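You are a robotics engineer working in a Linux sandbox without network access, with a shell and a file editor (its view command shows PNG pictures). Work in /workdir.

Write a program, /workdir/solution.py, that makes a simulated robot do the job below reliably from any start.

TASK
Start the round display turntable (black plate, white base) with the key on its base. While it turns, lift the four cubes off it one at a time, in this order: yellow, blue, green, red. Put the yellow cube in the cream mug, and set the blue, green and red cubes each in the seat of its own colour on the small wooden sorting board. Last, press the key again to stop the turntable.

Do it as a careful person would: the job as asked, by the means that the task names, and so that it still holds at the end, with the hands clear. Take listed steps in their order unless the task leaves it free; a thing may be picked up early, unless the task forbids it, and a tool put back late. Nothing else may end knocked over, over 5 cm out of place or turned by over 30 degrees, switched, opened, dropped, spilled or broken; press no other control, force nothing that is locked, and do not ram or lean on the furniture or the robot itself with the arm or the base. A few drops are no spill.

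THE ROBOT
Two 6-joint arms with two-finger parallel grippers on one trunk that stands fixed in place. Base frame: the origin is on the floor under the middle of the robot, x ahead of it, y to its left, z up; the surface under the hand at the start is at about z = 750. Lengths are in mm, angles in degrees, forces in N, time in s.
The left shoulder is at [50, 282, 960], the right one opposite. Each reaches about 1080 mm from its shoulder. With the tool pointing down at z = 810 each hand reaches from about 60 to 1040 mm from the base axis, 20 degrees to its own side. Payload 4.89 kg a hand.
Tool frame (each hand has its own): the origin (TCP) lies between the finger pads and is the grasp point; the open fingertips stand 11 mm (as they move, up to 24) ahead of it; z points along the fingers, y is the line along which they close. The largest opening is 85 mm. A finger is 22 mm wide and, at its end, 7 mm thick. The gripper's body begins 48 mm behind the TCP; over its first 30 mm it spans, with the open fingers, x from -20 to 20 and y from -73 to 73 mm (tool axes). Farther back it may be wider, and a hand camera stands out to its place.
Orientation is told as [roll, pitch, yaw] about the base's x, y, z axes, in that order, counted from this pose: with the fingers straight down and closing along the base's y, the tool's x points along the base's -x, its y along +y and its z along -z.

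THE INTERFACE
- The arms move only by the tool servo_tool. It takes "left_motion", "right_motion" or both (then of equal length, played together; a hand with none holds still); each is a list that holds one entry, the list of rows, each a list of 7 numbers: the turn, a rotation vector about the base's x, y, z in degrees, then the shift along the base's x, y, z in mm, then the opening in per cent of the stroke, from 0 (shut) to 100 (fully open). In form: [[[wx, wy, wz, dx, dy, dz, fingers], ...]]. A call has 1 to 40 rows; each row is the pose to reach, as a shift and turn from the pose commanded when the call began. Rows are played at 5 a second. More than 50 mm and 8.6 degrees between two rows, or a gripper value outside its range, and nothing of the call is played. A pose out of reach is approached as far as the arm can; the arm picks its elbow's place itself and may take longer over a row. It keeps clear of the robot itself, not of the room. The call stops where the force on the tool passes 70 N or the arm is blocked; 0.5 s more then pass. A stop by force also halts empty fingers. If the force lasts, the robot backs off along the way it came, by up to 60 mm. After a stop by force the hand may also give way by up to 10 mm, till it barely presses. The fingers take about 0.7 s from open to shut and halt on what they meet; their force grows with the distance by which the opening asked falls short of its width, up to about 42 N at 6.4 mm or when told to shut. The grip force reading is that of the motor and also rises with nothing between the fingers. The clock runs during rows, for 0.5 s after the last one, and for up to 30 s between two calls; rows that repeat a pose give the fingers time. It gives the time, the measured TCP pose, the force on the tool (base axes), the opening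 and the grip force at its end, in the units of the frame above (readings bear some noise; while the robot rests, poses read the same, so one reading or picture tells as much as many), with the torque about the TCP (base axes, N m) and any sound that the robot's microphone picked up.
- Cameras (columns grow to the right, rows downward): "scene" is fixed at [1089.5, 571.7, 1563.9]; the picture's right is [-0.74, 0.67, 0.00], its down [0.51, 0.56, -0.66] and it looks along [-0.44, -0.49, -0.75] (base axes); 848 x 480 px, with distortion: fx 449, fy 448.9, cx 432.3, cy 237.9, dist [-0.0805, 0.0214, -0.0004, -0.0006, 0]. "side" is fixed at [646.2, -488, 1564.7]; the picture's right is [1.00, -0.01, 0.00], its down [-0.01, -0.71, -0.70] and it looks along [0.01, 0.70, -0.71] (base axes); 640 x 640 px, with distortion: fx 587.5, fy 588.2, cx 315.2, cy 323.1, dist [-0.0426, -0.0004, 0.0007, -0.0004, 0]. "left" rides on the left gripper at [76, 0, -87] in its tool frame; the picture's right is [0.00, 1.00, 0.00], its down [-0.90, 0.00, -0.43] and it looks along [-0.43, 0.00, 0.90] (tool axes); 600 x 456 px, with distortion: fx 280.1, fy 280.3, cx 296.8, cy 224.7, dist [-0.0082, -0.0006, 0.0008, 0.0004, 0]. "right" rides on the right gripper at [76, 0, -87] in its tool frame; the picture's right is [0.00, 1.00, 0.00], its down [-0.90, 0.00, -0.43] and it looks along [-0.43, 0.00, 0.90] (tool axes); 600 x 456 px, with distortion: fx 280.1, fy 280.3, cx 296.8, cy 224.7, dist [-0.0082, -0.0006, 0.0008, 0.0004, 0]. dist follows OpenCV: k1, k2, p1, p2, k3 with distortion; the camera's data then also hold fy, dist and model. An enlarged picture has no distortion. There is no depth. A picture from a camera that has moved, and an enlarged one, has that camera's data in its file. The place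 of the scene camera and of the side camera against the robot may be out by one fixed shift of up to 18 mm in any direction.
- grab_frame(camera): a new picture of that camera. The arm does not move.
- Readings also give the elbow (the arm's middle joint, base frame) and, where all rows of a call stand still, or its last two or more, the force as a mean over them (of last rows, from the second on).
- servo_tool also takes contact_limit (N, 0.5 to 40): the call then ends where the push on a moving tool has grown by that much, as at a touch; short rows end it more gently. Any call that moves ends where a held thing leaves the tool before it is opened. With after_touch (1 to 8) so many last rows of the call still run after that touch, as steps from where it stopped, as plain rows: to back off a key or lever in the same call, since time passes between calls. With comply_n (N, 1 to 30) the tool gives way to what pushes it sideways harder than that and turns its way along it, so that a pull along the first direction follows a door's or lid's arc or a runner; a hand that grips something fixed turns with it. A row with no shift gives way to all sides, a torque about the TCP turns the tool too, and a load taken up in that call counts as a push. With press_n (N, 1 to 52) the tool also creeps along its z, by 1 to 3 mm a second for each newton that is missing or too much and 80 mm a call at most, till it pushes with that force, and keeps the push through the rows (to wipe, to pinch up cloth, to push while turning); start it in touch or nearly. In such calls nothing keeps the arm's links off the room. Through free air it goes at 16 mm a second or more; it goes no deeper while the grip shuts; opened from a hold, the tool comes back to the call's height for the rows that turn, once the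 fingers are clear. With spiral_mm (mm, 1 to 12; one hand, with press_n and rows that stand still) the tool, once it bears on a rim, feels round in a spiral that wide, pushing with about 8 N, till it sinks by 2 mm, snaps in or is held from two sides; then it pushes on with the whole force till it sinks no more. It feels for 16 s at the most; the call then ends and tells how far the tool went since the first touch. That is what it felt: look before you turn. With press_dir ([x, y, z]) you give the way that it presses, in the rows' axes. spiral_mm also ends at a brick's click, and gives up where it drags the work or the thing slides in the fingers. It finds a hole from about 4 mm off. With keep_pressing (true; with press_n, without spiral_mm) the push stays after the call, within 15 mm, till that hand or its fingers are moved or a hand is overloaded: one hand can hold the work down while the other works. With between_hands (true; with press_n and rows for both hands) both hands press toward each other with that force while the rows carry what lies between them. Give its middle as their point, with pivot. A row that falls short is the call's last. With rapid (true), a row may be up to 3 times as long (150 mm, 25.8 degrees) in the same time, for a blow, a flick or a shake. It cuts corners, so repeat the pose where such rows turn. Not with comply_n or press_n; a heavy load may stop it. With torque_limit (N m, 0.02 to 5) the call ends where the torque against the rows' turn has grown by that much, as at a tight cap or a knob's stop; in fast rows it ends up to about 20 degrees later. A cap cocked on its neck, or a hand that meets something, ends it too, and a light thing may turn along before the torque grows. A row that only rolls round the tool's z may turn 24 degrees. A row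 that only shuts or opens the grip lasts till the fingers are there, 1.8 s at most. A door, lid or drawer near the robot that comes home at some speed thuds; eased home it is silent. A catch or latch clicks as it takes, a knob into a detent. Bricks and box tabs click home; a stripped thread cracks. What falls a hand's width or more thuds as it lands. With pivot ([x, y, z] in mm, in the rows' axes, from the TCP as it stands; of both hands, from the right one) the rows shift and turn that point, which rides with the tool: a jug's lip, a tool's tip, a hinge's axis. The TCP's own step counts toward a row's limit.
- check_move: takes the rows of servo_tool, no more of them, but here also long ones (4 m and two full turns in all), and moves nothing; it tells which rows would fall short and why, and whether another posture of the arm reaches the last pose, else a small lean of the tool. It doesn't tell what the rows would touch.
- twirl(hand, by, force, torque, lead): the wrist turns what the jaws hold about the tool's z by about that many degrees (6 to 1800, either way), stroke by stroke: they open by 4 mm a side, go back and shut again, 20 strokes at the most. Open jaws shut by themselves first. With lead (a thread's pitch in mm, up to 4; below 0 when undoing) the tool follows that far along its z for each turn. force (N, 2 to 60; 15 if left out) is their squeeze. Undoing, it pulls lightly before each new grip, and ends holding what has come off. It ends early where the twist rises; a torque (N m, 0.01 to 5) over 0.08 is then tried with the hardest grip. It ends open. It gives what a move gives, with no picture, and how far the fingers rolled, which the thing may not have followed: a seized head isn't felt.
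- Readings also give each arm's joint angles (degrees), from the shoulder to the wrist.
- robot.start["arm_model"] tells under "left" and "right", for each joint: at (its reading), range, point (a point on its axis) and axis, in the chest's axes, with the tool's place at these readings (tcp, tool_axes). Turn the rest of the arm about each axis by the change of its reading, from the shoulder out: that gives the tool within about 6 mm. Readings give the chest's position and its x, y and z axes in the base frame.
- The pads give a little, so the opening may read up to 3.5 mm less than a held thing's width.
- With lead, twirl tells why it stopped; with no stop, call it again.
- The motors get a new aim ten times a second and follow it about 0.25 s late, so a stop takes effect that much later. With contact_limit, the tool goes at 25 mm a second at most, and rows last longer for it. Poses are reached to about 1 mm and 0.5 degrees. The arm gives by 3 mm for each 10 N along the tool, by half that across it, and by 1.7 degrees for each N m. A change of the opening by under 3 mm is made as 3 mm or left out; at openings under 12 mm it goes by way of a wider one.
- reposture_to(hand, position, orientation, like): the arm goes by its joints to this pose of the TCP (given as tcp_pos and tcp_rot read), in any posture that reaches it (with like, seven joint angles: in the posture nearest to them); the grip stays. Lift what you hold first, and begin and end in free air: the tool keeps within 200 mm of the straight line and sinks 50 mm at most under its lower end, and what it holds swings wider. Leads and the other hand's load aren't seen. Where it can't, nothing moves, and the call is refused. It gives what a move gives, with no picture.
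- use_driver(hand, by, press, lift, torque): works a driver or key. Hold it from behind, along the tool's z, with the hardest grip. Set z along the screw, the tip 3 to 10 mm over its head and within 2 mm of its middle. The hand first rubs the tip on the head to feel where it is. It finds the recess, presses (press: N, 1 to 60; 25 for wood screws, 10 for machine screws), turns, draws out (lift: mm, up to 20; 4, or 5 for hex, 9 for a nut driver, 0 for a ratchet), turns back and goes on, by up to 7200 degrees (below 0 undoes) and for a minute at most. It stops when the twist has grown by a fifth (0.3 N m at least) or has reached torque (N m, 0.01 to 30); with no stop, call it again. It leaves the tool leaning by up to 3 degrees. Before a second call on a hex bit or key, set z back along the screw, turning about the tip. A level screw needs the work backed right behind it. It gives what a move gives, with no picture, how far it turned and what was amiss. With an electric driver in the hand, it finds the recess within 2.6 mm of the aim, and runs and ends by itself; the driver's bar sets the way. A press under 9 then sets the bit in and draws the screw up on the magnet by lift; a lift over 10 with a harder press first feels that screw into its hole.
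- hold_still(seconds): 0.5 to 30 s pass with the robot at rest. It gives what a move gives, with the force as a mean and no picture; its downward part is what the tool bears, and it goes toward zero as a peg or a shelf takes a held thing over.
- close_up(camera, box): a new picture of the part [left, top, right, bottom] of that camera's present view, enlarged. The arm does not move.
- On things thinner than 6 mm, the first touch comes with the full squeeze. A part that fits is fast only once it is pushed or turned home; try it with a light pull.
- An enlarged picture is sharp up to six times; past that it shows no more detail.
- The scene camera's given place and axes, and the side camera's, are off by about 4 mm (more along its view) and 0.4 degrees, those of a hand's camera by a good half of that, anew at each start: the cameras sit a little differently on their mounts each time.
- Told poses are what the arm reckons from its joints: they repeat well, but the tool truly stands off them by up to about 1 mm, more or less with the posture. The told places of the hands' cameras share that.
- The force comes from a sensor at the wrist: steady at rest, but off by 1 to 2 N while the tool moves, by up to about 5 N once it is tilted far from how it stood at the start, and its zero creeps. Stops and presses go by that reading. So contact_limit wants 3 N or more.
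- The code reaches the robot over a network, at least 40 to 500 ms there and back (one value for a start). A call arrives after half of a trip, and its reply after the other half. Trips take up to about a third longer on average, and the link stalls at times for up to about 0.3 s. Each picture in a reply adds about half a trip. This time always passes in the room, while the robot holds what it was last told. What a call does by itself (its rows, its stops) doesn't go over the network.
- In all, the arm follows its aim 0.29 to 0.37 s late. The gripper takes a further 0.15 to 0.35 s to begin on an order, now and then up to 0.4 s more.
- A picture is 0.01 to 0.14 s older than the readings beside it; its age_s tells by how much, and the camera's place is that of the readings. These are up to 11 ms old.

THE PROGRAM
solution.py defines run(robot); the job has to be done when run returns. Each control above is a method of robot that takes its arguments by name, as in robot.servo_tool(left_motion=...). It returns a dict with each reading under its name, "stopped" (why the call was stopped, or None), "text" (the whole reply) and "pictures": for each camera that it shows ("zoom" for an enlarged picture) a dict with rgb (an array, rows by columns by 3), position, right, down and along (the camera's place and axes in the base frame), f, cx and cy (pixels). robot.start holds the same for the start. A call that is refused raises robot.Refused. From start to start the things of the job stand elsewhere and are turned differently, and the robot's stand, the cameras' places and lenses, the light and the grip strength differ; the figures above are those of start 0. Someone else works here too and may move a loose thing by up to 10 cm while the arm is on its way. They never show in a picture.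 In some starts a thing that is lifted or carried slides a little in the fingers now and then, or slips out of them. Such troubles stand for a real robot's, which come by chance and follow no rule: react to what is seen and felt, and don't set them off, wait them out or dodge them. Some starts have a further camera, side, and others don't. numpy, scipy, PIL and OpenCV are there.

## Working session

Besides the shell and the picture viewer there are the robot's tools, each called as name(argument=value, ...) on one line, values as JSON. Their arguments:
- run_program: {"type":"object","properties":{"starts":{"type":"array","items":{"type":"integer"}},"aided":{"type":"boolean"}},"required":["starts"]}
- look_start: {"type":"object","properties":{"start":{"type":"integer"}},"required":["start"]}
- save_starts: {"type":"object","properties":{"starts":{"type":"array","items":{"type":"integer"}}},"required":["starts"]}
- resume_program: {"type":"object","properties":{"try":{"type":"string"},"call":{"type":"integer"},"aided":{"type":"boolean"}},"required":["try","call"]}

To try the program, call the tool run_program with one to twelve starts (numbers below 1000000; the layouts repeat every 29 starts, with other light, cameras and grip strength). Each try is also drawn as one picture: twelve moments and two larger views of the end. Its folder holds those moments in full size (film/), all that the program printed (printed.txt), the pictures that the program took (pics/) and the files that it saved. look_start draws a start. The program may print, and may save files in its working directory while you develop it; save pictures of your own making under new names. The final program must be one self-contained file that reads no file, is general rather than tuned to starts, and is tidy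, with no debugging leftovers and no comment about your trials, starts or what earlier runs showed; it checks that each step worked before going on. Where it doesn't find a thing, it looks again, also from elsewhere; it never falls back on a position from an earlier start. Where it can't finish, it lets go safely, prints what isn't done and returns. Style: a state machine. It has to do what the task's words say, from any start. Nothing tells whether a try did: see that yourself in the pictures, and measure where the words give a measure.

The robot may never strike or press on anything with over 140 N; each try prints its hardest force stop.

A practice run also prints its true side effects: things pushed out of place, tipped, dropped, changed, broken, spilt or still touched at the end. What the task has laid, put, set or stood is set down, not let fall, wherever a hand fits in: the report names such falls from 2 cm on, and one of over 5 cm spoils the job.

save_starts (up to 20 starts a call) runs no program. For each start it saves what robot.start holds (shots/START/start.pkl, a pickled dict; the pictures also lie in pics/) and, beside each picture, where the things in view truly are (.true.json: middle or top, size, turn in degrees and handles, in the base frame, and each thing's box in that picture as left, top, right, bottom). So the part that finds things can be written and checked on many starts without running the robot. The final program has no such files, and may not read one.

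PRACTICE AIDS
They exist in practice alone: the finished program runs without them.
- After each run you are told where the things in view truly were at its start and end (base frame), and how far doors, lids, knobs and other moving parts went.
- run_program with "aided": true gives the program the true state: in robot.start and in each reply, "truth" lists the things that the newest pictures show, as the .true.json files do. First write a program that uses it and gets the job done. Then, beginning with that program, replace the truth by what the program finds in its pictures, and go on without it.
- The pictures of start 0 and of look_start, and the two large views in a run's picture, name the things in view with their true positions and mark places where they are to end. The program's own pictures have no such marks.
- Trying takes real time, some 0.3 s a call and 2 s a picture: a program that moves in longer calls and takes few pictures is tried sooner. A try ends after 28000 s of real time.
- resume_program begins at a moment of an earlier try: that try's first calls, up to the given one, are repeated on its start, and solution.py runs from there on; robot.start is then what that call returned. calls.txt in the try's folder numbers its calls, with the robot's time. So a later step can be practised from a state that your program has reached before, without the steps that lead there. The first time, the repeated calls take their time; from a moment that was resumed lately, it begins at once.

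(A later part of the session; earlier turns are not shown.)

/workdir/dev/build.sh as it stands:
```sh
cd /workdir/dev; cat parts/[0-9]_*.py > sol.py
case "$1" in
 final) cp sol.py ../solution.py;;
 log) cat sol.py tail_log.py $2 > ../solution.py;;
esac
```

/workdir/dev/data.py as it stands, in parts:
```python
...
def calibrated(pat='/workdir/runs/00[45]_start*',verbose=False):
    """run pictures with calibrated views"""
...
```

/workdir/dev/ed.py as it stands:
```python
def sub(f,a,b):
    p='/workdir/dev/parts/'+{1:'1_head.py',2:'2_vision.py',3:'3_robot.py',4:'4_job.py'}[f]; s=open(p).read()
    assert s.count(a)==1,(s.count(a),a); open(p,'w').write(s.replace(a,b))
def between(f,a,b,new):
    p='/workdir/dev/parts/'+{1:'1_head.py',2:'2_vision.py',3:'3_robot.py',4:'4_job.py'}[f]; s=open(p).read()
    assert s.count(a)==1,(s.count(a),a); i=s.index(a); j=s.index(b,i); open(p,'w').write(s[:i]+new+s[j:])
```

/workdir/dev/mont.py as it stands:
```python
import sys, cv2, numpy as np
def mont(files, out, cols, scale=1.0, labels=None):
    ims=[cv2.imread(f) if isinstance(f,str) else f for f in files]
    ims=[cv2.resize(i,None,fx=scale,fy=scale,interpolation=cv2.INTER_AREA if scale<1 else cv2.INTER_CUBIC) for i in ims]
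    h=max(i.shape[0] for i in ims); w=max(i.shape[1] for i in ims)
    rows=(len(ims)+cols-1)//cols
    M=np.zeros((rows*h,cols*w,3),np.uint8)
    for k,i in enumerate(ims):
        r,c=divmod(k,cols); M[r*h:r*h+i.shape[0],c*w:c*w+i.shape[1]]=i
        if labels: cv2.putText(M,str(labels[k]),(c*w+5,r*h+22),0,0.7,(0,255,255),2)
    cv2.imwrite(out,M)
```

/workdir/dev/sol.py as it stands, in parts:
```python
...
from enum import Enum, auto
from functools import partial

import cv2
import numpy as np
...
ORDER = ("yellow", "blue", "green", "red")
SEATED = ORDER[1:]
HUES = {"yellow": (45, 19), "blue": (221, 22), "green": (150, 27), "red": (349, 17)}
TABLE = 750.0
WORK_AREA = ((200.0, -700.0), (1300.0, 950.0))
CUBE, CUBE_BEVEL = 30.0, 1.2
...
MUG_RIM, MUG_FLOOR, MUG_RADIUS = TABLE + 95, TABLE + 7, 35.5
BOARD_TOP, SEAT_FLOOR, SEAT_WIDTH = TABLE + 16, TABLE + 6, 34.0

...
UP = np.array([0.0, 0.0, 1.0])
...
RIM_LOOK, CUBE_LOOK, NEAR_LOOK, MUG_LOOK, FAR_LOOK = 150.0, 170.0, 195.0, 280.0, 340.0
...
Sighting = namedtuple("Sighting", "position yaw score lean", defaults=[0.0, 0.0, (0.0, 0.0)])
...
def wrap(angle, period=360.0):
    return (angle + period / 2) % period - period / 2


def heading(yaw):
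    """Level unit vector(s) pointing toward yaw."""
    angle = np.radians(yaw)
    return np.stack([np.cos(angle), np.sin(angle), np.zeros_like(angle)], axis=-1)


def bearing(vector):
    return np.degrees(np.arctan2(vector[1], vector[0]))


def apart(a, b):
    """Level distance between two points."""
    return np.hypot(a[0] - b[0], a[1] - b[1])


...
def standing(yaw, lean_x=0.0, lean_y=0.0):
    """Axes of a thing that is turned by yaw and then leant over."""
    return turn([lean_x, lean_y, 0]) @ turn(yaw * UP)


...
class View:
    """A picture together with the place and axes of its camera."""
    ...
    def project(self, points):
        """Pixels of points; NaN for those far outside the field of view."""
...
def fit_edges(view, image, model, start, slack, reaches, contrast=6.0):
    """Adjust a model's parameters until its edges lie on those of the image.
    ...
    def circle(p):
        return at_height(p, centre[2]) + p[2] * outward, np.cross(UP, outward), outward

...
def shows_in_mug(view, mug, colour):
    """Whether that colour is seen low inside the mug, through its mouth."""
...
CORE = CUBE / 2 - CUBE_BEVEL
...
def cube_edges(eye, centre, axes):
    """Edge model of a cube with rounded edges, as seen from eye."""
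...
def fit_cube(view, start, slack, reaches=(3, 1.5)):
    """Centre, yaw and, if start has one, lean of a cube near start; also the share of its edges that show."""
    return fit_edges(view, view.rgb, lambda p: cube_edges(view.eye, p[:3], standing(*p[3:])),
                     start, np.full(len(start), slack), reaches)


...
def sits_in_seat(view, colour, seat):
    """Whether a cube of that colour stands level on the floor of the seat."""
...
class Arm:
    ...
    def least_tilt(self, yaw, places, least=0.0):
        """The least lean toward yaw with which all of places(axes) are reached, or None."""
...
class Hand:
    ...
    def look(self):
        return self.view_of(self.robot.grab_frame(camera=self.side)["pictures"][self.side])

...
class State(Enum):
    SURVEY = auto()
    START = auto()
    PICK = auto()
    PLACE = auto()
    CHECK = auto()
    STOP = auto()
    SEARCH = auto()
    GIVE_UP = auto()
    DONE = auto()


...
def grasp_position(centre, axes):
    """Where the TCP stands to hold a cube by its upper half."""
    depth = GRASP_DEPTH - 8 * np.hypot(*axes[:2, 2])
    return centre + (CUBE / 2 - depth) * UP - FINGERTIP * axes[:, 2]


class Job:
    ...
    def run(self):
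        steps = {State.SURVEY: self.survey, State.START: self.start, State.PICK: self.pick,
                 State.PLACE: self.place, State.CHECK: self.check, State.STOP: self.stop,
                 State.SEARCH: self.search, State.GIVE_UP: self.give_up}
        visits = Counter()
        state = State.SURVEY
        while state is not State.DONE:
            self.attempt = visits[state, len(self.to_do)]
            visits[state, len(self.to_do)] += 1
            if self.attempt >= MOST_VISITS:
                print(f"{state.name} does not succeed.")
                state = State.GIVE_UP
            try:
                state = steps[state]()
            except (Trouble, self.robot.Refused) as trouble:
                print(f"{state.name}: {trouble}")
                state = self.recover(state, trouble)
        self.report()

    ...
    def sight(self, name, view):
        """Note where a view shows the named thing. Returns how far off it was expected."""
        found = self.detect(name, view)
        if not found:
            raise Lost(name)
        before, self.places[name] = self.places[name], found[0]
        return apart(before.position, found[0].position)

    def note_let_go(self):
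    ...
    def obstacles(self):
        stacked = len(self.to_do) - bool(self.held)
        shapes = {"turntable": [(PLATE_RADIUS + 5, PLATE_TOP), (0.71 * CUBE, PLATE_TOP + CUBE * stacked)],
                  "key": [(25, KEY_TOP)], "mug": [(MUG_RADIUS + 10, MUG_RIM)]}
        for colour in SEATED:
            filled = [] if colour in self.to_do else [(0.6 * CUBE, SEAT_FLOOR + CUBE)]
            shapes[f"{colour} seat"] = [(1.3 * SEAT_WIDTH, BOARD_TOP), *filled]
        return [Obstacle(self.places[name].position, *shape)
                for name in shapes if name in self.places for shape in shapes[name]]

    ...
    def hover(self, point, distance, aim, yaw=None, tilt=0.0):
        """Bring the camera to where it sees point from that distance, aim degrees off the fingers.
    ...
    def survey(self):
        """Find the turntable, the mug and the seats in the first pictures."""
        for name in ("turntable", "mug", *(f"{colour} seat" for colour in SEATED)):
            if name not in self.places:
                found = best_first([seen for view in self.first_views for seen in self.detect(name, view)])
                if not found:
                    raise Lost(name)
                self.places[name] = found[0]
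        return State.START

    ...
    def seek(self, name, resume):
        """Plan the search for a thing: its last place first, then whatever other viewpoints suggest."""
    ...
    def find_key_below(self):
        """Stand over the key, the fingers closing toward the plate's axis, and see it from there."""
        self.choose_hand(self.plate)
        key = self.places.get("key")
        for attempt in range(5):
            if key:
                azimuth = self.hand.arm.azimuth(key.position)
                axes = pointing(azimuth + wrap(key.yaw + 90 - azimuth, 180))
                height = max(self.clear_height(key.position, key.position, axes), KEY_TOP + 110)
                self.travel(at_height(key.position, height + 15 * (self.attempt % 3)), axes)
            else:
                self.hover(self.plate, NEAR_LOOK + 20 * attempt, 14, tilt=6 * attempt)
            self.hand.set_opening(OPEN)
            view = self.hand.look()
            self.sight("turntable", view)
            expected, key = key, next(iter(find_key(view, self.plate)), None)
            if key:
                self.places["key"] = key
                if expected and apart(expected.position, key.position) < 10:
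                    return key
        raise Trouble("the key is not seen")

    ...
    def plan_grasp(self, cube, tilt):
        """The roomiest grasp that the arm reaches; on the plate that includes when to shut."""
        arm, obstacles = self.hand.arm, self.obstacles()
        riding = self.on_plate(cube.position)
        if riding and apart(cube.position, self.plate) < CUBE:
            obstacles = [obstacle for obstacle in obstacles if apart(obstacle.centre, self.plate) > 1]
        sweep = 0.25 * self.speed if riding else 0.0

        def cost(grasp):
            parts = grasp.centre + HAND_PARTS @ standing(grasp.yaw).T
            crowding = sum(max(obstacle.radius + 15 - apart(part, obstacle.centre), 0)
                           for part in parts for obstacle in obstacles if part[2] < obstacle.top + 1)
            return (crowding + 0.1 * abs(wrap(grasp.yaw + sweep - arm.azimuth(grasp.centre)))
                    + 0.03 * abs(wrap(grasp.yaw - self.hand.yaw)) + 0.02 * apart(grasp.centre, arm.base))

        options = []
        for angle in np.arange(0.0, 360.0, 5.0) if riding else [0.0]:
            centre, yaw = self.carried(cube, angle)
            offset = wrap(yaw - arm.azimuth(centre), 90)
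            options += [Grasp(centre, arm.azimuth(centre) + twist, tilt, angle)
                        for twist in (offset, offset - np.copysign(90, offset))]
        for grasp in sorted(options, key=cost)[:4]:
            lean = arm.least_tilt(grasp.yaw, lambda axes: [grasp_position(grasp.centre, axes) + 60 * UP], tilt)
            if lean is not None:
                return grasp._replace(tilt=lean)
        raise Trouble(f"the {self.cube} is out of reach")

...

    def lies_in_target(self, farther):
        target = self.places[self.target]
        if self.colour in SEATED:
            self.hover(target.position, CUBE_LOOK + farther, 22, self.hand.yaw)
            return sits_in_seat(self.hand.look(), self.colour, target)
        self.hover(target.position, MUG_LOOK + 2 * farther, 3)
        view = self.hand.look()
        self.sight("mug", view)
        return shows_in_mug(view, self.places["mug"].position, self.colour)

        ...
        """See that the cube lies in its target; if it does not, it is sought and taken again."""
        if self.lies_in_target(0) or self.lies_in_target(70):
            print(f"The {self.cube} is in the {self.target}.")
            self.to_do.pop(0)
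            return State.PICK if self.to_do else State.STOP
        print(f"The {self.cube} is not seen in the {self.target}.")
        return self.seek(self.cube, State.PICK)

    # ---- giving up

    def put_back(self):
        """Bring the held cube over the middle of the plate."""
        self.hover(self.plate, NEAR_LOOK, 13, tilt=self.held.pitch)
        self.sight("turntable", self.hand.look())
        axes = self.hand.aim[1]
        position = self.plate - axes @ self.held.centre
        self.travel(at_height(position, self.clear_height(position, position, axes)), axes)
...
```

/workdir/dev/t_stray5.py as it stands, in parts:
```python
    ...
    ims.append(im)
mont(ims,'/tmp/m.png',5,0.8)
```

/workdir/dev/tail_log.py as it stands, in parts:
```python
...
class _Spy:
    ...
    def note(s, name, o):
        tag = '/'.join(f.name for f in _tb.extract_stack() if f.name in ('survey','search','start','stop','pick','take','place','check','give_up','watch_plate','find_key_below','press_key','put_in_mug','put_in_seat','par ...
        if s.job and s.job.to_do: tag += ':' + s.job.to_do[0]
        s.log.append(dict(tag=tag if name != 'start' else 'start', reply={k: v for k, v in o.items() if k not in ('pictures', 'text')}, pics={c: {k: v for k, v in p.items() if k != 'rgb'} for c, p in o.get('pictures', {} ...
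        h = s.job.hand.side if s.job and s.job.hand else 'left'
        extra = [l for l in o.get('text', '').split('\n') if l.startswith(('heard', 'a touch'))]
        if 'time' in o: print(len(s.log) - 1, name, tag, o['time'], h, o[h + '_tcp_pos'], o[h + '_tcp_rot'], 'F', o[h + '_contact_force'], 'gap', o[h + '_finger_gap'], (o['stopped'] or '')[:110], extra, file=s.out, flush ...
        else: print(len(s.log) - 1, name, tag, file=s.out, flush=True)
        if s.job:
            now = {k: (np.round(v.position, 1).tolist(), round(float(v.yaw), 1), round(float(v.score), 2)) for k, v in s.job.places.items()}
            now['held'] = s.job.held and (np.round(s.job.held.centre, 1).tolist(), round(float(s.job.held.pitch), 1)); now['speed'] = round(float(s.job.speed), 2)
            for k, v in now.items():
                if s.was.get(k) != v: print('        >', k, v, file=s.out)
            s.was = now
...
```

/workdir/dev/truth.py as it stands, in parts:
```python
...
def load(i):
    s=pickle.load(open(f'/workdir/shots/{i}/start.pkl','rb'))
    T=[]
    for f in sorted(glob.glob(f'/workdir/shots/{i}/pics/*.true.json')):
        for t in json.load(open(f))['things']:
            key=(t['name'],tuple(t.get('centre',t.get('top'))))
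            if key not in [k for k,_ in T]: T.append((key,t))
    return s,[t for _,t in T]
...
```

```bash
cd /workdir/dev; python - <<'E'
from ed import *
sub(1,'SEATED = ORDER[1:]\n','SEATED = ORDER[1:]\nSEATS = [f"{colour} seat" for colour in SEATED]\n')
sub(1,'BOARD_TOP, SEAT_FLOOR, SEAT_WIDTH = TABLE + 16, TABLE + 6, 34.0','BOARD_TOP, SEAT_FLOOR, SEAT_WIDTH, SEAT_SPACING = TABLE + 16, TABLE + 6, 34.0, 55.0')
sub(1,'from functools import partial\n','from functools import partial\nfrom itertools import product\n')
sub(4,'    CHECK = auto()\n','    CHECK = auto()\n    REVIEW = auto()\n')
sub(4,'''                 State.PLACE: self.place, State.CHECK: self.check, State.STOP: self.stop,
                 State.SEARCH: self.search, State.GIVE_UP: self.give_up}''','''                 State.PLACE: self.place, State.CHECK: self.check, State.REVIEW: self.review,
                 State.STOP: self.stop, State.SEARCH: self.search, State.GIVE_UP: self.give_up}''')
sub(4,'''        before, self.places[name] = self.places[name], found[0]
        return apart(before.position, found[0].position)
''','''        miss = apart(self.places[name].position, found[0].position)
        self.note(name, found[0])
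        return miss

    def note(self, name, seen):
        """Keep a sighting. The seats lie in one row, so where one has shifted the others have too."""
        before, self.places[name] = self.places.get(name), seen
        if before is None or name not in SEATS:
            return
        for other in self.places.keys() & SEATS:
            way = bearing(self.places[other].position - before.position)
            steps = abs(SEATS.index(other) - SEATS.index(name))
            place = seen.position + steps * SEAT_SPACING * heading(way + wrap(seen.yaw - way, 90))
            if apart(place, self.places[other].position) > 4:
                self.places[other] = seen._replace(position=place)
''')
sub(4,'''                self.places[name] = found[0]
                return resume''','''                self.note(name, found[0])
                return resume''')
sub(4,'''("turntable", "mug", *(f"{colour} seat" for colour in SEATED))''','''("turntable", "mug", *SEATS)''')
sub(4,'''        for colour in SEATED:
            filled = [] if colour in self.to_do else [(0.6 * CUBE, SEAT_FLOOR + CUBE)]
            shapes[f"{colour} seat"] = ''','''        for colour, seat in zip(SEATED, SEATS):
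            filled = [] if colour in self.to_do else [(0.6 * CUBE, SEAT_FLOOR + CUBE)]
            shapes[seat] = ''')
sub(4,'key = self.places.get("key")','key = self.places.pop("key", None)')
sub(4,'''        for grasp in sorted(options, key=cost)[:4]:
            lean = arm.least_tilt(grasp.yaw, lambda axes: [grasp_position(grasp.centre, axes) + 60 * UP], tilt)
''','''        for grasp, least in product(sorted(options, key=cost)[:12], (tilt, 0.0)):
            lean = arm.least_tilt(grasp.yaw, lambda axes: [grasp_position(grasp.centre, axes) + 60 * UP], least)
''')
between(4,'    def lies_in_target','    # ---- giving up','''    def shows_in_target(self, farther):
        target = self.places[self.target]
        if self.colour in SEATED:
            self.hover(target.position, CUBE_LOOK + farther, 22, self.hand.yaw)
            return sits_in_seat(self.hand.look(), self.colour, target)
        self.hover(target.position, MUG_LOOK + 2 * farther, 3)
        view = self.hand.look()
        self.sight("mug", view)
        return shows_in_mug(view, self.places["mug"].position, self.colour)

    def lies_in_target(self):
        if self.shows_in_target(0) or self.shows_in_target(70):
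            return True
        print(f"The {self.cube} is not seen in the {self.target}.")
        return False

    def check(self):
        """See that the cube lies in its target; if it does not, it is sought and taken again."""
        if not self.lies_in_target():
            return self.seek(self.cube, State.PICK)
        print(f"The {self.cube} is in the {self.target}.")
        self.to_do.pop(0)
        return State.PICK if self.to_do else State.REVIEW

    def review(self):
        """See that no seated cube has been disturbed by the work beside it."""
        for colour in reversed(SEATED):
            self.to_do = [colour]
            if not self.lies_in_target():
                return self.seek(self.cube, State.PICK)
        self.to_do = []
        return State.STOP

''')
E
sed -i "s/'place','check',/'place','check','review',/" tail_log.py
sh build.sh; cat > /tmp/d.py <<'E'
import sys; sys.path.insert(0,'/workdir/dev')
from sol import *; from data import *; import sol
for e in calibrated('/workdir/runs/016_start2'):
    if e['tag'] in('check:green','check:red','place:red','check:blue'):
        v=e['view']; seat=Sighting(np.array([467.3,-92.7,756]),45.); ex=np.r_[seat.position+15*UP,45]
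        f,s=fit_cube(v,ex,1.5); print(e['file'][-14:],e['tag'],v.project(ex[:3]).round(),sits_in_seat(v,'blue',seat),(f-ex).round(1),round(s,2))
E
python /tmp/d.py; cat t_margin.py | head -40
```

```text
s/094_left.png check:blue [295. 219.] True [-0.3  0.8  0.6  0.3] 0.82
s/116_left.png check:green [143. 318.] False [0.6 0.2 0.2 0.2] 0.42
s/118_left.png check:green [184. 289.] True [ 0.7 -1.3 -1.7 -0.2] 0.56
s/141_left.png check:green [210. 218.] False [ 1.5 -0.7  0.9  0.6] 0.35
s/152_left.png place:red [122. 298.] False [ 0.9  0.9  2.4 -1.2] 0.24
s/160_left.png place:red [142. 169.] False [ 0.8  0.9  1.3 -0.2] 0.4
s/167_left.png check:red [ 99. 217.] False [0.4 0.1 2.1 0.2] 0.28
"""margins of all detectors over logged runs"""
import sol,numpy as np,sys,collections
from data import *
A=collections.defaultdict(list)
def add(k,e,*v): A[k].append((*v,e['file'][14:]))
for e in calibrated('/workdir/runs/'+sys.argv[1]+'_start*'):
    v=e['view']; tag,_,col=e['tag'].partition(':'); T=e['T']
    plate=next(np.array(t['centre']) for t in T if t['name']=='cube')
    if (tag=='place' or tag=='search') and col in sol.SEATED:
        t=next(t for t in T if t['name'].startswith(col+' seat')); f=sol.find_seats(v,col)
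        d=(f[0].position-t['top']) if f else np.full(3,99.)
        add('seat '+tag,e,f[0].score if f else 0,*(d@e['tool'][1])[:2],sol.wrap(f[0].yaw-t['yaw'],90) if f else 99)
        for s in f:
            if sol.apart(s.position,t['top'])>10: add('FALSE seat',e,s.score,*s.position)
    if tag=='place' and col=='yellow':
        f=sol.find_mug(v); m=mugxy(T); add('mug place',e,f[0].score if f else 0,*((f[0].position[:2]-m) if f and m is not None else (0,0)))
    if tag=='check' and col=='yellow':
        f=sol.find_mug(v); add('mug check',e,f[0].score if f else 0)
    if tag=='pick':
        f=sol.find_cubes(v,col); add('cube',e,f[0].score if f else 0,*((f[0].position-plate)[:2] if f else (99,99)))
        f=sol.find_turntable(v); add('plate pick',e,f[0].score if f else 0,*((f[0].position-plate)[:2] if f else (99,99)))
    if 'find_key' in tag:
        f=sol.find_turntable(v); add('plate key',e,f[0].score if f else 0)
        k=sol.find_key(v,f[0].position) if f else []; add('key',e,k[0].score if k else 0)
    if tag=='check' and col in sol.SEATED:
        t=next(t for t in T if t['name'].startswith(col+' seat')); ex=np.r_[np.array(t['top'])+15*sol.UP,t['yaw']]
        fitted,share=sol.fit_upright_cube(v,ex,1.5)
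        across = np.linspace(-12, 12, 9)
        top = np.stack(np.meshgrid(across, across, 15), -1)[:, :, 0] @ sol.turn(fitted[3] * sol.UP).T + fitted[:3]
        add('seated share',e,share,*(fitted-ex)[:3]); add('seated colour',e,np.nan_to_num(v.sample(np.float32(v.mask(col, 0.2)), top)).mean())
for k,L in A.items():
    X=np.array([l[:-1] for l in L],float); L.sort()
    print(k,len(L),'score pct',np.percentile(X[:,0],[0,5,25,50]).round(2),'err mean',X[:,1:].mean(0).round(2),'sd',X[:,1:].std(0).round(2),'max',np.abs(X[:,1:]).max(0).round(1),'worst',[l[-1] for l in L[:2]])
```

```bash
cd /workdir/dev; sed -i 's/sol.fit_upright_cube/sol.fit_cube/; s/f=sol.find_cubes(v,col);/f=sol.find_cubes(v,col,lambda p:p[2]>787 and sol.apart(p,plate)<75);/; s/if tag==.check. and col in sol.SEATED/if tag in("check","review") and col in sol.SEATED/' t_margin.py; python t_margin.py 013 | cut -c1-250; sed -i "s/'SALT'/'SALT'/" fault_move.py; sh build.sh log fault_move.py
```

```text
plate key 36 score pct [0.65 0.68 0.75 0.79] err mean [] sd [] max [] worst ['013_start30/pics/112_left.png', '013_start30/pics/007_left.png']
key 36 score pct [0.86 0.9  0.99 0.99] err mean [] sd [] max [] worst ['013_start37/pics/004_right.png', '013_start39/pics/004_right.png']
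cube 48 score pct [0.84 0.85 0.9  0.93] err mean [ 0.15 -0.12] sd [0.52 0.54] max [1.2 1.5] worst ['013_start36/pics/029_left.png', '013_start39/pics/050_right.png']
plate pick 48 score pct [0.82 0.86 0.95 0.97] err mean [-0.07 -0.25] sd [0.62 0.54] max [1.8 1.2] worst ['013_start40/pics/027_left.png', '013_start36/pics/029_left.png']
mug place 12 score pct [0.77 0.78 0.84 0.9 ] err mean [0.15 0.09] sd [0.38 0.57] max [0.9 1.4] worst ['013_start35/pics/035_right.png', '013_start29/pics/035_left.png']
mug check 12 score pct [0.87 0.91 0.96 0.98] err mean [] sd [] max [] worst ['013_start35/pics/045_right.png', '013_start32/pics/046_right.png']
seat place 36 score pct [0.78 0.94 1.   1.  ] err mean [-0.04 -0.16  0.04] sd [0.47 0.43 0.15] max [0.9 0.9 0.4] worst ['013_start29/pics/079_left.png', '013_start31/pics/079_left.png']
seated share 36 score pct [0.52 0.62 0.76 0.82] err mean [-0.28 -0.04  0.28] sd [0.44 0.67 0.71] max [1.3 1.7 1.8] worst ['013_start39/pics/065_right.png', '013_start39/pics/085_right.png']
seated colour 36 score pct [1. 1. 1. 1.] err mean [] sd [] max [] worst ['013_start39/pics/085_right.png', '013_start29/pics/066_left.png']
```

run_program(starts=[2,16,18,22,25], aided=true)

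```text
start 2: the program ran to its end; ended at 352 s after 154 calls; force stops 0; side effects: none; picture: runs/017_start2/film.png
truly, at the start (base frame, mm): turntable key middle [622.0, 156.0, 772.0], slid to -0.0 (shut 0.0, open 2.0); cube middle [690.0, 88.0, 892.0], turned -135.0 degrees; cocoa mug top [959.0, 78.0, 757.0], turned -125.0 degrees; cube middle [690.0, 88.0, 862.0], turned -135.0 degrees; blue seat of the sorting board top [467.0, -93.0, 756.0], turned -135.0 degrees; cube middle [690.0, 88.0, 832.0], turned -135.0 degrees; green seat of the sorting board top [506.0, -54.0, 756.0], turned -135.0 degrees; cube middle [690.0, 88.0, 802.0], turned -135.0 degrees; red seat of the sorting board top [545.0, -15.0, 756.0], turned -135.0 degrees; sorting board middle [506.0, -54.0, 758.0], turned -135.0 degrees; turntable plate middle [690.0, 88.0, 784.0], turned to 0.0 degrees (shut 0.0, open 360.0); display turntable middle [679.0, 99.0, 765.0], turned -135.0 degrees
truly, at the end (base frame, mm): turntable key middle [622.0, 156.0, 772.0], slid to -0.0 (shut 0.0, open 2.0); cube middle [968.0, 78.0, 772.0], turned -21.0 degrees; cube middle [466.0, -94.0, 771.0], turned 135.0 degrees; blue seat of the sorting board top [467.0, -93.0, 756.0], turned -135.0 degrees; cube middle [506.0, -54.0, 771.0], turned -45.0 degrees; green seat of the sorting board top [506.0, -54.0, 756.0], turned -135.0 degrees; cube middle [545.0, -15.0, 771.0], turned -135.0 degrees; red seat of the sorting board top [545.0, -15.0, 756.0], turned -135.0 degrees
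truly, parts that move: turntable key slides from 0 (shut) to 2 (open) mm: -0 at the start, -0 to -0 on the way, -0 at the end; turntable plate turns from 0 (shut) to 360 (open) degrees: 0 at the start, 0 to 6213.3 on the way, 6213.3 at the end; read key slides from 0 (shut) to 2 (open) mm: -0 at the start, -0 to -0 on the way, -0 at the end
INJ find_key_below ['yellow'] [-13.  67.]
START: the plate does not turn
INJ place ['yellow'] [ 38. -52.]
PLACE: the mug is not seen where it was expected
The yellow cube is in the mug.
The blue cube is in the blue seat.
INJ place ['green'] [-46.  -1.]
INJ check ['green'] [-19.  84.]
The green cube is not seen in the green seat.
The green cube is in the green seat.
The red cube is in the red seat.
INJ stop [] [-54. -84.]
The job is done.

start 16: the program ran to its end; ended at 307 s after 136 calls; force stops 0; side effects: none; picture: runs/017_start16/film.png
truly, at the start (base frame, mm): turntable key middle [771.0, -64.0, 772.0], slid to -0.0 (shut 0.0, open 2.0); cube middle [839.0, -132.0, 892.0], turned -135.0 degrees; cocoa mug top [990.0, 133.0, 757.0], turned -159.0 degrees; cube middle [839.0, -132.0, 862.0], turned -135.0 degrees; blue seat of the sorting board top [617.0, -313.0, 756.0], turned -135.0 degrees; cube middle [839.0, -132.0, 832.0], turned -135.0 degrees; green seat of the sorting board top [655.0, -274.0, 756.0], turned -135.0 degrees; cube middle [839.0, -132.0, 802.0], turned -135.0 degrees; red seat of the sorting board top [694.0, -235.0, 756.0], turned -135.0 degrees; sorting board middle [655.0, -274.0, 758.0], turned -135.0 degrees; barrel plug middle [730.0, -402.0, 755.0], turned 63.0 degrees; bauble middle [974.0, -483.0, 1032.0], turned -105.0 degrees; ferrite bead middle [785.0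, -423.0, 756.0], turned 65.0 degrees; bauble middle [1029.0, -476.0, 1188.0], turned -112.0 degrees; bauble middle [1051.0, -400.0, 1110.0], turned -137.0 degrees
truly, at the end (base frame, mm): turntable key middle [771.0, -64.0, 772.0], slid to -0.0 (shut 0.0, open 2.0); cube middle [982.0, 136.0, 772.0], turned 80.0 degrees; cocoa mug top [990.0, 133.0, 757.0], turned -159.0 degrees; cube middle [616.0, -312.0, 771.0], turned -45.0 degrees; blue seat of the sorting board top [617.0, -313.0, 756.0], turned -135.0 degrees; cube middle [655.0, -274.0, 771.0], turned 135.0 degrees; green seat of the sorting board top [656.0, -274.0, 756.0], turned -135.0 degrees; cube middle [694.0, -235.0, 771.0], turned -135.0 degrees; red seat of the sorting board top [694.0, -235.0, 756.0], turned -135.0 degrees
truly, parts that move: turntable key slides from 0 (shut) to 2 (open) mm: -0 at the start, -0 to -0 on the way, -0 at the end; turntable plate turns from 0 (shut) to 360 (open) degrees: -0 at the start, -0 to 6146.6 on the way, 6146.6 at the end; read key slides from 0 (shut) to 2 (open) mm: -0 at the start, -0 to -0 on the way, -0 at the end
INJ take ['yellow'] [41. 84.]
PICK: the fingers did not shut squarely on the yellow cube
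INJ place ['yellow'] [ 89. -28.]
PLACE: the mug is not seen where it was expected
The yellow cube is in the mug.
INJ place ['blue'] [90.  3.]
The blue cube is in the blue seat.
The green cube is in the green seat.
The red cube is in the red seat.
INJ stop [] [56. 15.]
INJ find_key_below [] [ 23. -28.]
STOP: the turntable is not seen where it was expected
The job is done.

start 18: the program ran to its end; ended at 284 s after 138 calls; force stops 0; side effects: none; picture: runs/017_start18/film.png
truly, at the start (base frame, mm): turntable key middle [433.0, 550.0, 772.0], slid to -0.0 (shut 0.0, open 2.0); cube middle [529.0, 550.0, 892.0], turned -90.0 degrees; cocoa mug top [727.0, 778.0, 757.0], turned 82.0 degrees; cube middle [529.0, 550.0, 862.0], turned -90.0 degrees; blue seat of the sorting board top [499.0, 265.0, 756.0], turned -90.0 degrees; cube middle [529.0, 550.0, 832.0], turned -90.0 degrees; green seat of the sorting board top [499.0, 320.0, 756.0], turned -90.0 degrees; cube middle [529.0, 550.0, 802.0], turned -90.0 degrees; red seat of the sorting board top [499.0, 375.0, 756.0], turned -90.0 degrees; turntable plate middle [529.0, 550.0, 784.0], turned to 0.0 degrees (shut 0.0, open 360.0); display turntable middle [513.0, 550.0, 765.0], turned -90.0 degrees; sorting board middle [499.0, 320.0, 758.0], turned -90.0 degrees
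truly, at the end (base frame, mm): turntable key middle [433.0, 550.0, 772.0], slid to -0.0 (shut 0.0, open 2.0); cube middle [726.0, 778.0, 772.0], turned 118.0 degrees; cocoa mug top [727.0, 778.0, 757.0], turned 82.0 degrees; cube middle [499.0, 265.0, 771.0], turned 0.0 degrees; blue seat of the sorting board top [499.0, 265.0, 756.0], turned -90.0 degrees; cube middle [498.0, 321.0, 771.0], turned 90.0 degrees; green seat of the sorting board top [499.0, 320.0, 756.0], turned -90.0 degrees; cube middle [499.0, 375.0, 771.0], turned -180.0 degrees; red seat of the sorting board top [499.0, 375.0, 756.0], turned -90.0 degrees; turntable plate middle [529.0, 550.0, 784.0], turned to 5704.0 degrees (shut 0.0, open 360.0); display turntable middle [513.0, 550.0, 765.0], turned -90.0 degrees
truly, parts that move: turntable key slides from 0 (shut) to 2 (open) mm: -0 at the start, -0 to -0 on the way, -0 at the end; turntable plate turns from 0 (shut) to 360 (open) degrees: 0 at the start, 0 to 5704 on the way, 5704 at the end; read key slides from 0 (shut) to 2 (open) mm: -0 at the start, -0 to -0 on the way, -0 at the end
INJ pick ['yellow'] [-58. -75.]
INJ put_in_mug ['yellow'] [-60.  63.]
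INJ check ['yellow'] [-18.  64.]
The yellow cube is not seen in the mug.
The yellow cube is in the mug.
The blue cube is in the blue seat.
INJ place ['green'] [ 41. -20.]
The green cube is in the green seat.
The red cube is in the red seat.
INJ stop [] [-32.  27.]
STOP: the turntable is not seen where it was expected
The job is done.

start 22: the program ran to its end; ended at 330 s after 142 calls; force stops 0; side effects: none; picture: runs/017_start22/film.png
truly, at the start (base frame, mm): turntable key middle [791.0, -83.0, 772.0], slid to -0.0 (shut 0.0, open 2.0); cube middle [858.0, -151.0, 892.0], turned -135.0 degrees; cocoa mug top [1006.0, 135.0, 757.0], turned 40.0 degrees; cube middle [858.0, -151.0, 862.0], turned -135.0 degrees; blue seat of the sorting board top [636.0, -332.0, 756.0], turned -135.0 degrees; cube middle [858.0, -151.0, 832.0], turned -135.0 degrees; green seat of the sorting board top [675.0, -293.0, 756.0], turned -135.0 degrees; cube middle [858.0, -151.0, 802.0], turned -135.0 degrees; red seat of the sorting board top [714.0, -254.0, 756.0], turned -135.0 degrees; sorting board middle [675.0, -293.0, 758.0], turned -135.0 degrees; barrel plug middle [730.0, -401.0, 755.0], turned 63.0 degrees
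truly, at the end (base frame, mm): turntable key middle [791.0, -83.0, 772.0], slid to -0.0 (shut 0.0, open 2.0); cube middle [1007.0, 144.0, 772.0], turned -115.0 degrees; cocoa mug top [1006.0, 135.0, 757.0], turned 40.0 degrees; cube middle [635.0, -332.0, 771.0], turned 45.0 degrees; blue seat of the sorting board top [636.0, -332.0, 756.0], turned -135.0 degrees; cube middle [674.0, -294.0, 771.0], turned -135.0 degrees; green seat of the sorting board top [675.0, -293.0, 756.0], turned -135.0 degrees; cube middle [714.0, -254.0, 771.0], turned 45.0 degrees; red seat of the sorting board top [714.0, -254.0, 756.0], turned -135.0 degrees
truly, parts that move: turntable key slides from 0 (shut) to 2 (open) mm: -0 at the start, -0 to -0 on the way, -0 at the end; turntable plate turns from 0 (shut) to 360 (open) degrees: 0 at the start, 0 to 6621.3 on the way, 6621.3 at the end; read key slides from 0 (shut) to 2 (open) mm: -0 at the start, -0 to -0 on the way, -0 at the end
INJ pick ['yellow'] [ 83. -46.]
PICK: the turntable is not seen where it was expected
INJ place ['yellow'] [42. 49.]
INJ put_in_mug ['yellow'] [-39.  35.]
PLACE: the cube has met the mug's rim
The yellow cube is in the mug.
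The blue cube is in the blue seat.
INJ place ['green'] [-39.  27.]
The green cube is in the green seat.
INJ take ['red'] [48. 10.]
PICK: the fingers did not shut squarely on the red cube
The red cube is in the red seat.
The job is done.

start 25: the program ran to its end; ended at 267 s after 140 calls; force stops 0; side effects: none; picture: runs/017_start25/film.png
truly, at the start (base frame, mm): turntable key middle [747.0, 105.0, 772.0], slid to -0.0 (shut 0.0, open 2.0); cube middle [815.0, 37.0, 892.0], turned -135.0 degrees; cocoa mug top [1027.0, 210.0, 757.0], turned -82.0 degrees; cube middle [815.0, 37.0, 862.0], turned -135.0 degrees; blue seat of the sorting board top [592.0, -143.0, 756.0], turned -135.0 degrees; cube middle [815.0, 37.0, 832.0], turned -135.0 degrees; green seat of the sorting board top [631.0, -105.0, 756.0], turned -135.0 degrees; cube middle [815.0, 37.0, 802.0], turned -135.0 degrees; red seat of the sorting board top [670.0, -66.0, 756.0], turned -135.0 degrees; turntable plate middle [815.0, 37.0, 784.0], turned to 0.0 degrees (shut 0.0, open 360.0); sorting board middle [631.0, -105.0, 758.0], turned -135.0 degrees; display turntable middle [803.0, 48.0, 765.0], turned -135.0 degrees; barrel plug middle [765.0, -366.0, 755.0], turned 63.0 degrees
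truly, at the end (base frame, mm): turntable key middle [747.0, 105.0, 772.0], slid to -0.0 (shut 0.0, open 2.0); cube middle [1021.0, 210.0, 772.0], turned 169.0 degrees; cocoa mug top [1027.0, 210.0, 757.0], turned -82.0 degrees; cube middle [592.0, -143.0, 771.0], turned -45.0 degrees; blue seat of the sorting board top [592.0, -143.0, 756.0], turned -135.0 degrees; cube middle [630.0, -105.0, 771.0], turned 45.0 degrees; green seat of the sorting board top [631.0, -105.0, 756.0], turned -135.0 degrees; cube middle [670.0, -66.0, 771.0], turned 45.0 degrees; red seat of the sorting board top [670.0, -66.0, 756.0], turned -135.0 degrees
truly, parts that move: turntable key slides from 0 (shut) to 2 (open) mm: -0 at the start, -0 to -0 on the way, -0 at the end; turntable plate turns from 0 (shut) to 360 (open) degrees: 0 at the start, 0 to 4313 on the way, 4313 at the end; read key slides from 0 (shut) to 2 (open) mm: -0 at the start, -0 to -0 on the way, -0 at the end
INJ find_key_below ['yellow'] [-77.  41.]
START: the plate does not turn
START: the turntable is not seen where it was expected
The yellow cube is in the mug.
INJ place ['blue'] [-33. -81.]
The blue cube is in the blue seat.
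INJ put_in_seat ['green'] [  8. -70.]
PLACE: the cube has not come down on the seat's floor
The green cube is in the green seat.
INJ pick ['red'] [ 13. -89.]
The red cube is in the red seat.
INJ stop [] [-46. -74.]
The job is done.
```

```bash
cd /workdir/dev; sh build.sh log; cat > t_seated.py <<'E'
from sol import *; from data import *; import sol,pickle,os
from mont import mont
if not os.path.exists('/tmp/seated.pkl'):
  L=[]
  for pat in ('009','011','013','014','015','016','017'):
    for e in calibrated(f'/workdir/runs/{pat}_start*'):
        tag,_,col=e['tag'].partition(':')
        if tag not in('check','review') or col not in SEATED: continue
        for c in SEATED[:SEATED.index(col)+1]:
            if c!=col and e['file'].find('016_start2/')<0: continue
            t=next(t for t in (e['now'] or [])+e['T'] if t['name'].startswith(c+' seat')); top=np.array(t['top'])
            good=True if not e['now'] else any(x['name']=='cube' and np.linalg.norm(x['centre']-top-15*UP)<3 for x in e['now'])
            v=e['view']; px=v.project(top)
            if not (90<px[0]<510 and 60<px[1]<330): continue
            L.append(dict(file=e['file'][14:],pic=e['pic'],eye=v.eye,axes=v.axes,seat=Sighting(top,t['yaw']),good=good,col=c,own=c==col))
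  pickle.dump(L,open('/tmp/seated.pkl','wb'))
L=pickle.load(open('/tmp/seated.pkl','rb'))
def top_edges(p):
    pts,al,ri=cube_edges(v.eye,p[:3],standing(p[3]))
    return pts,al,ri*(pts[:,2:]>p[2]+CORE-1)
R=[]
for e in L:
    v=View(e['pic'],e['eye'],e['axes']); ex=np.r_[e['seat'].position+15*UP,e['seat'].yaw]
    f,s=fit_cube(v,ex,1.5); f2,s2=fit_edges(v,v.rgb,top_edges,ex,[3]*4,(4,2,1.5)); f3,s3=fit_cube(v,ex,3,(4,2,1.5))
    R.append((e['good'],e['own'],s,s2,s3,apart(f2,ex),f2[2]-ex[2],sits_in_seat(v,e['col'],e['seat']),e['file'],e,f2))
G=np.array([r[2:7] for r in R if r[0] and r[1]]); print(len(G)); print(np.percentile(G,[0,1,5,50,100],axis=0).round(2))
for r in sorted([r for r in R if not r[0]],key=lambda r:-r[3])[:10]: print(np.round(r[2:7],2),r[7:9])
ims=[]
for r in sorted([r for r in R if r[0] and r[1]],key=lambda r:r[2])[:4]+sorted([r for r in R if r[0] and r[1]],key=lambda r:r[3])[:2]+sorted([r for r in R if not r[0]],key=lambda r:-r[3])[:4]:
    e=r[9]; v=View(e['pic'],e['eye'],e['axes']); c0=np.maximum(v.project(r[10][:3]).astype(int)-50,0)
    im=cv2.resize(np.uint8(v.rgb[...,::-1][c0[1]:c0[1]+100,c0[0]:c0[0]+100]),None,fx=3,fy=3,interpolation=cv2.INTER_CUBIC)
    pts,_,ri=top_edges(r[10])
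    for p in (v.project(pts[ri.any(axis=1)])-c0+0.5)*3: cv2.circle(im,tuple(p.astype(int)),1,(255,0,255),-1)
    ims.append(im)
mont(ims,'/tmp/m.png',5,1)
E
python t_seated.py
```

```text
181
[[ 0.25  0.25  0.18  0.03 -2.46]
 [ 0.33  0.44  0.42  0.11 -2.25]
 [ 0.62  0.78  0.64  0.19 -1.32]
 [ 0.8   1.    0.8   0.85  0.12]
 [ 1.    1.    1.    2.37  5.32]]
[0.3  0.81 0.45 7.5  8.25] (np.False_, '014_start3/pics/107_right.png')
[0.3  0.75 0.7  2.12 9.74] (np.False_, '014_start6/pics/271_right.png')
[0.43 0.75 0.61 0.96 5.77] (np.False_, '014_start9/pics/180_right.png')
[0.41 0.72 0.48 4.   4.58] (np.False_, '014_start1/pics/065_left.png')
[ 0.36  0.69  0.41  0.91 -2.19] (np.False_, '014_start21/pics/200_right.png')
[0.45 0.66 0.57 5.28 8.08] (np.False_, '014_start6/pics/141_right.png')
[ 0.39  0.66  0.43  0.07 -2.1 ] (np.False_, '015_start23/pics/104_right.png')
[0.5  0.66 0.5  2.54 0.69] (np.False_, '015_start6/pics/064_right.png')
[0.36 0.66 0.45 0.83 0.45] (np.False_, '015_start6/pics/105_right.png')
[ 0.36  0.62  0.38  0.6  -0.87] (np.False_, '014_start3/pics/104_right.png')
```

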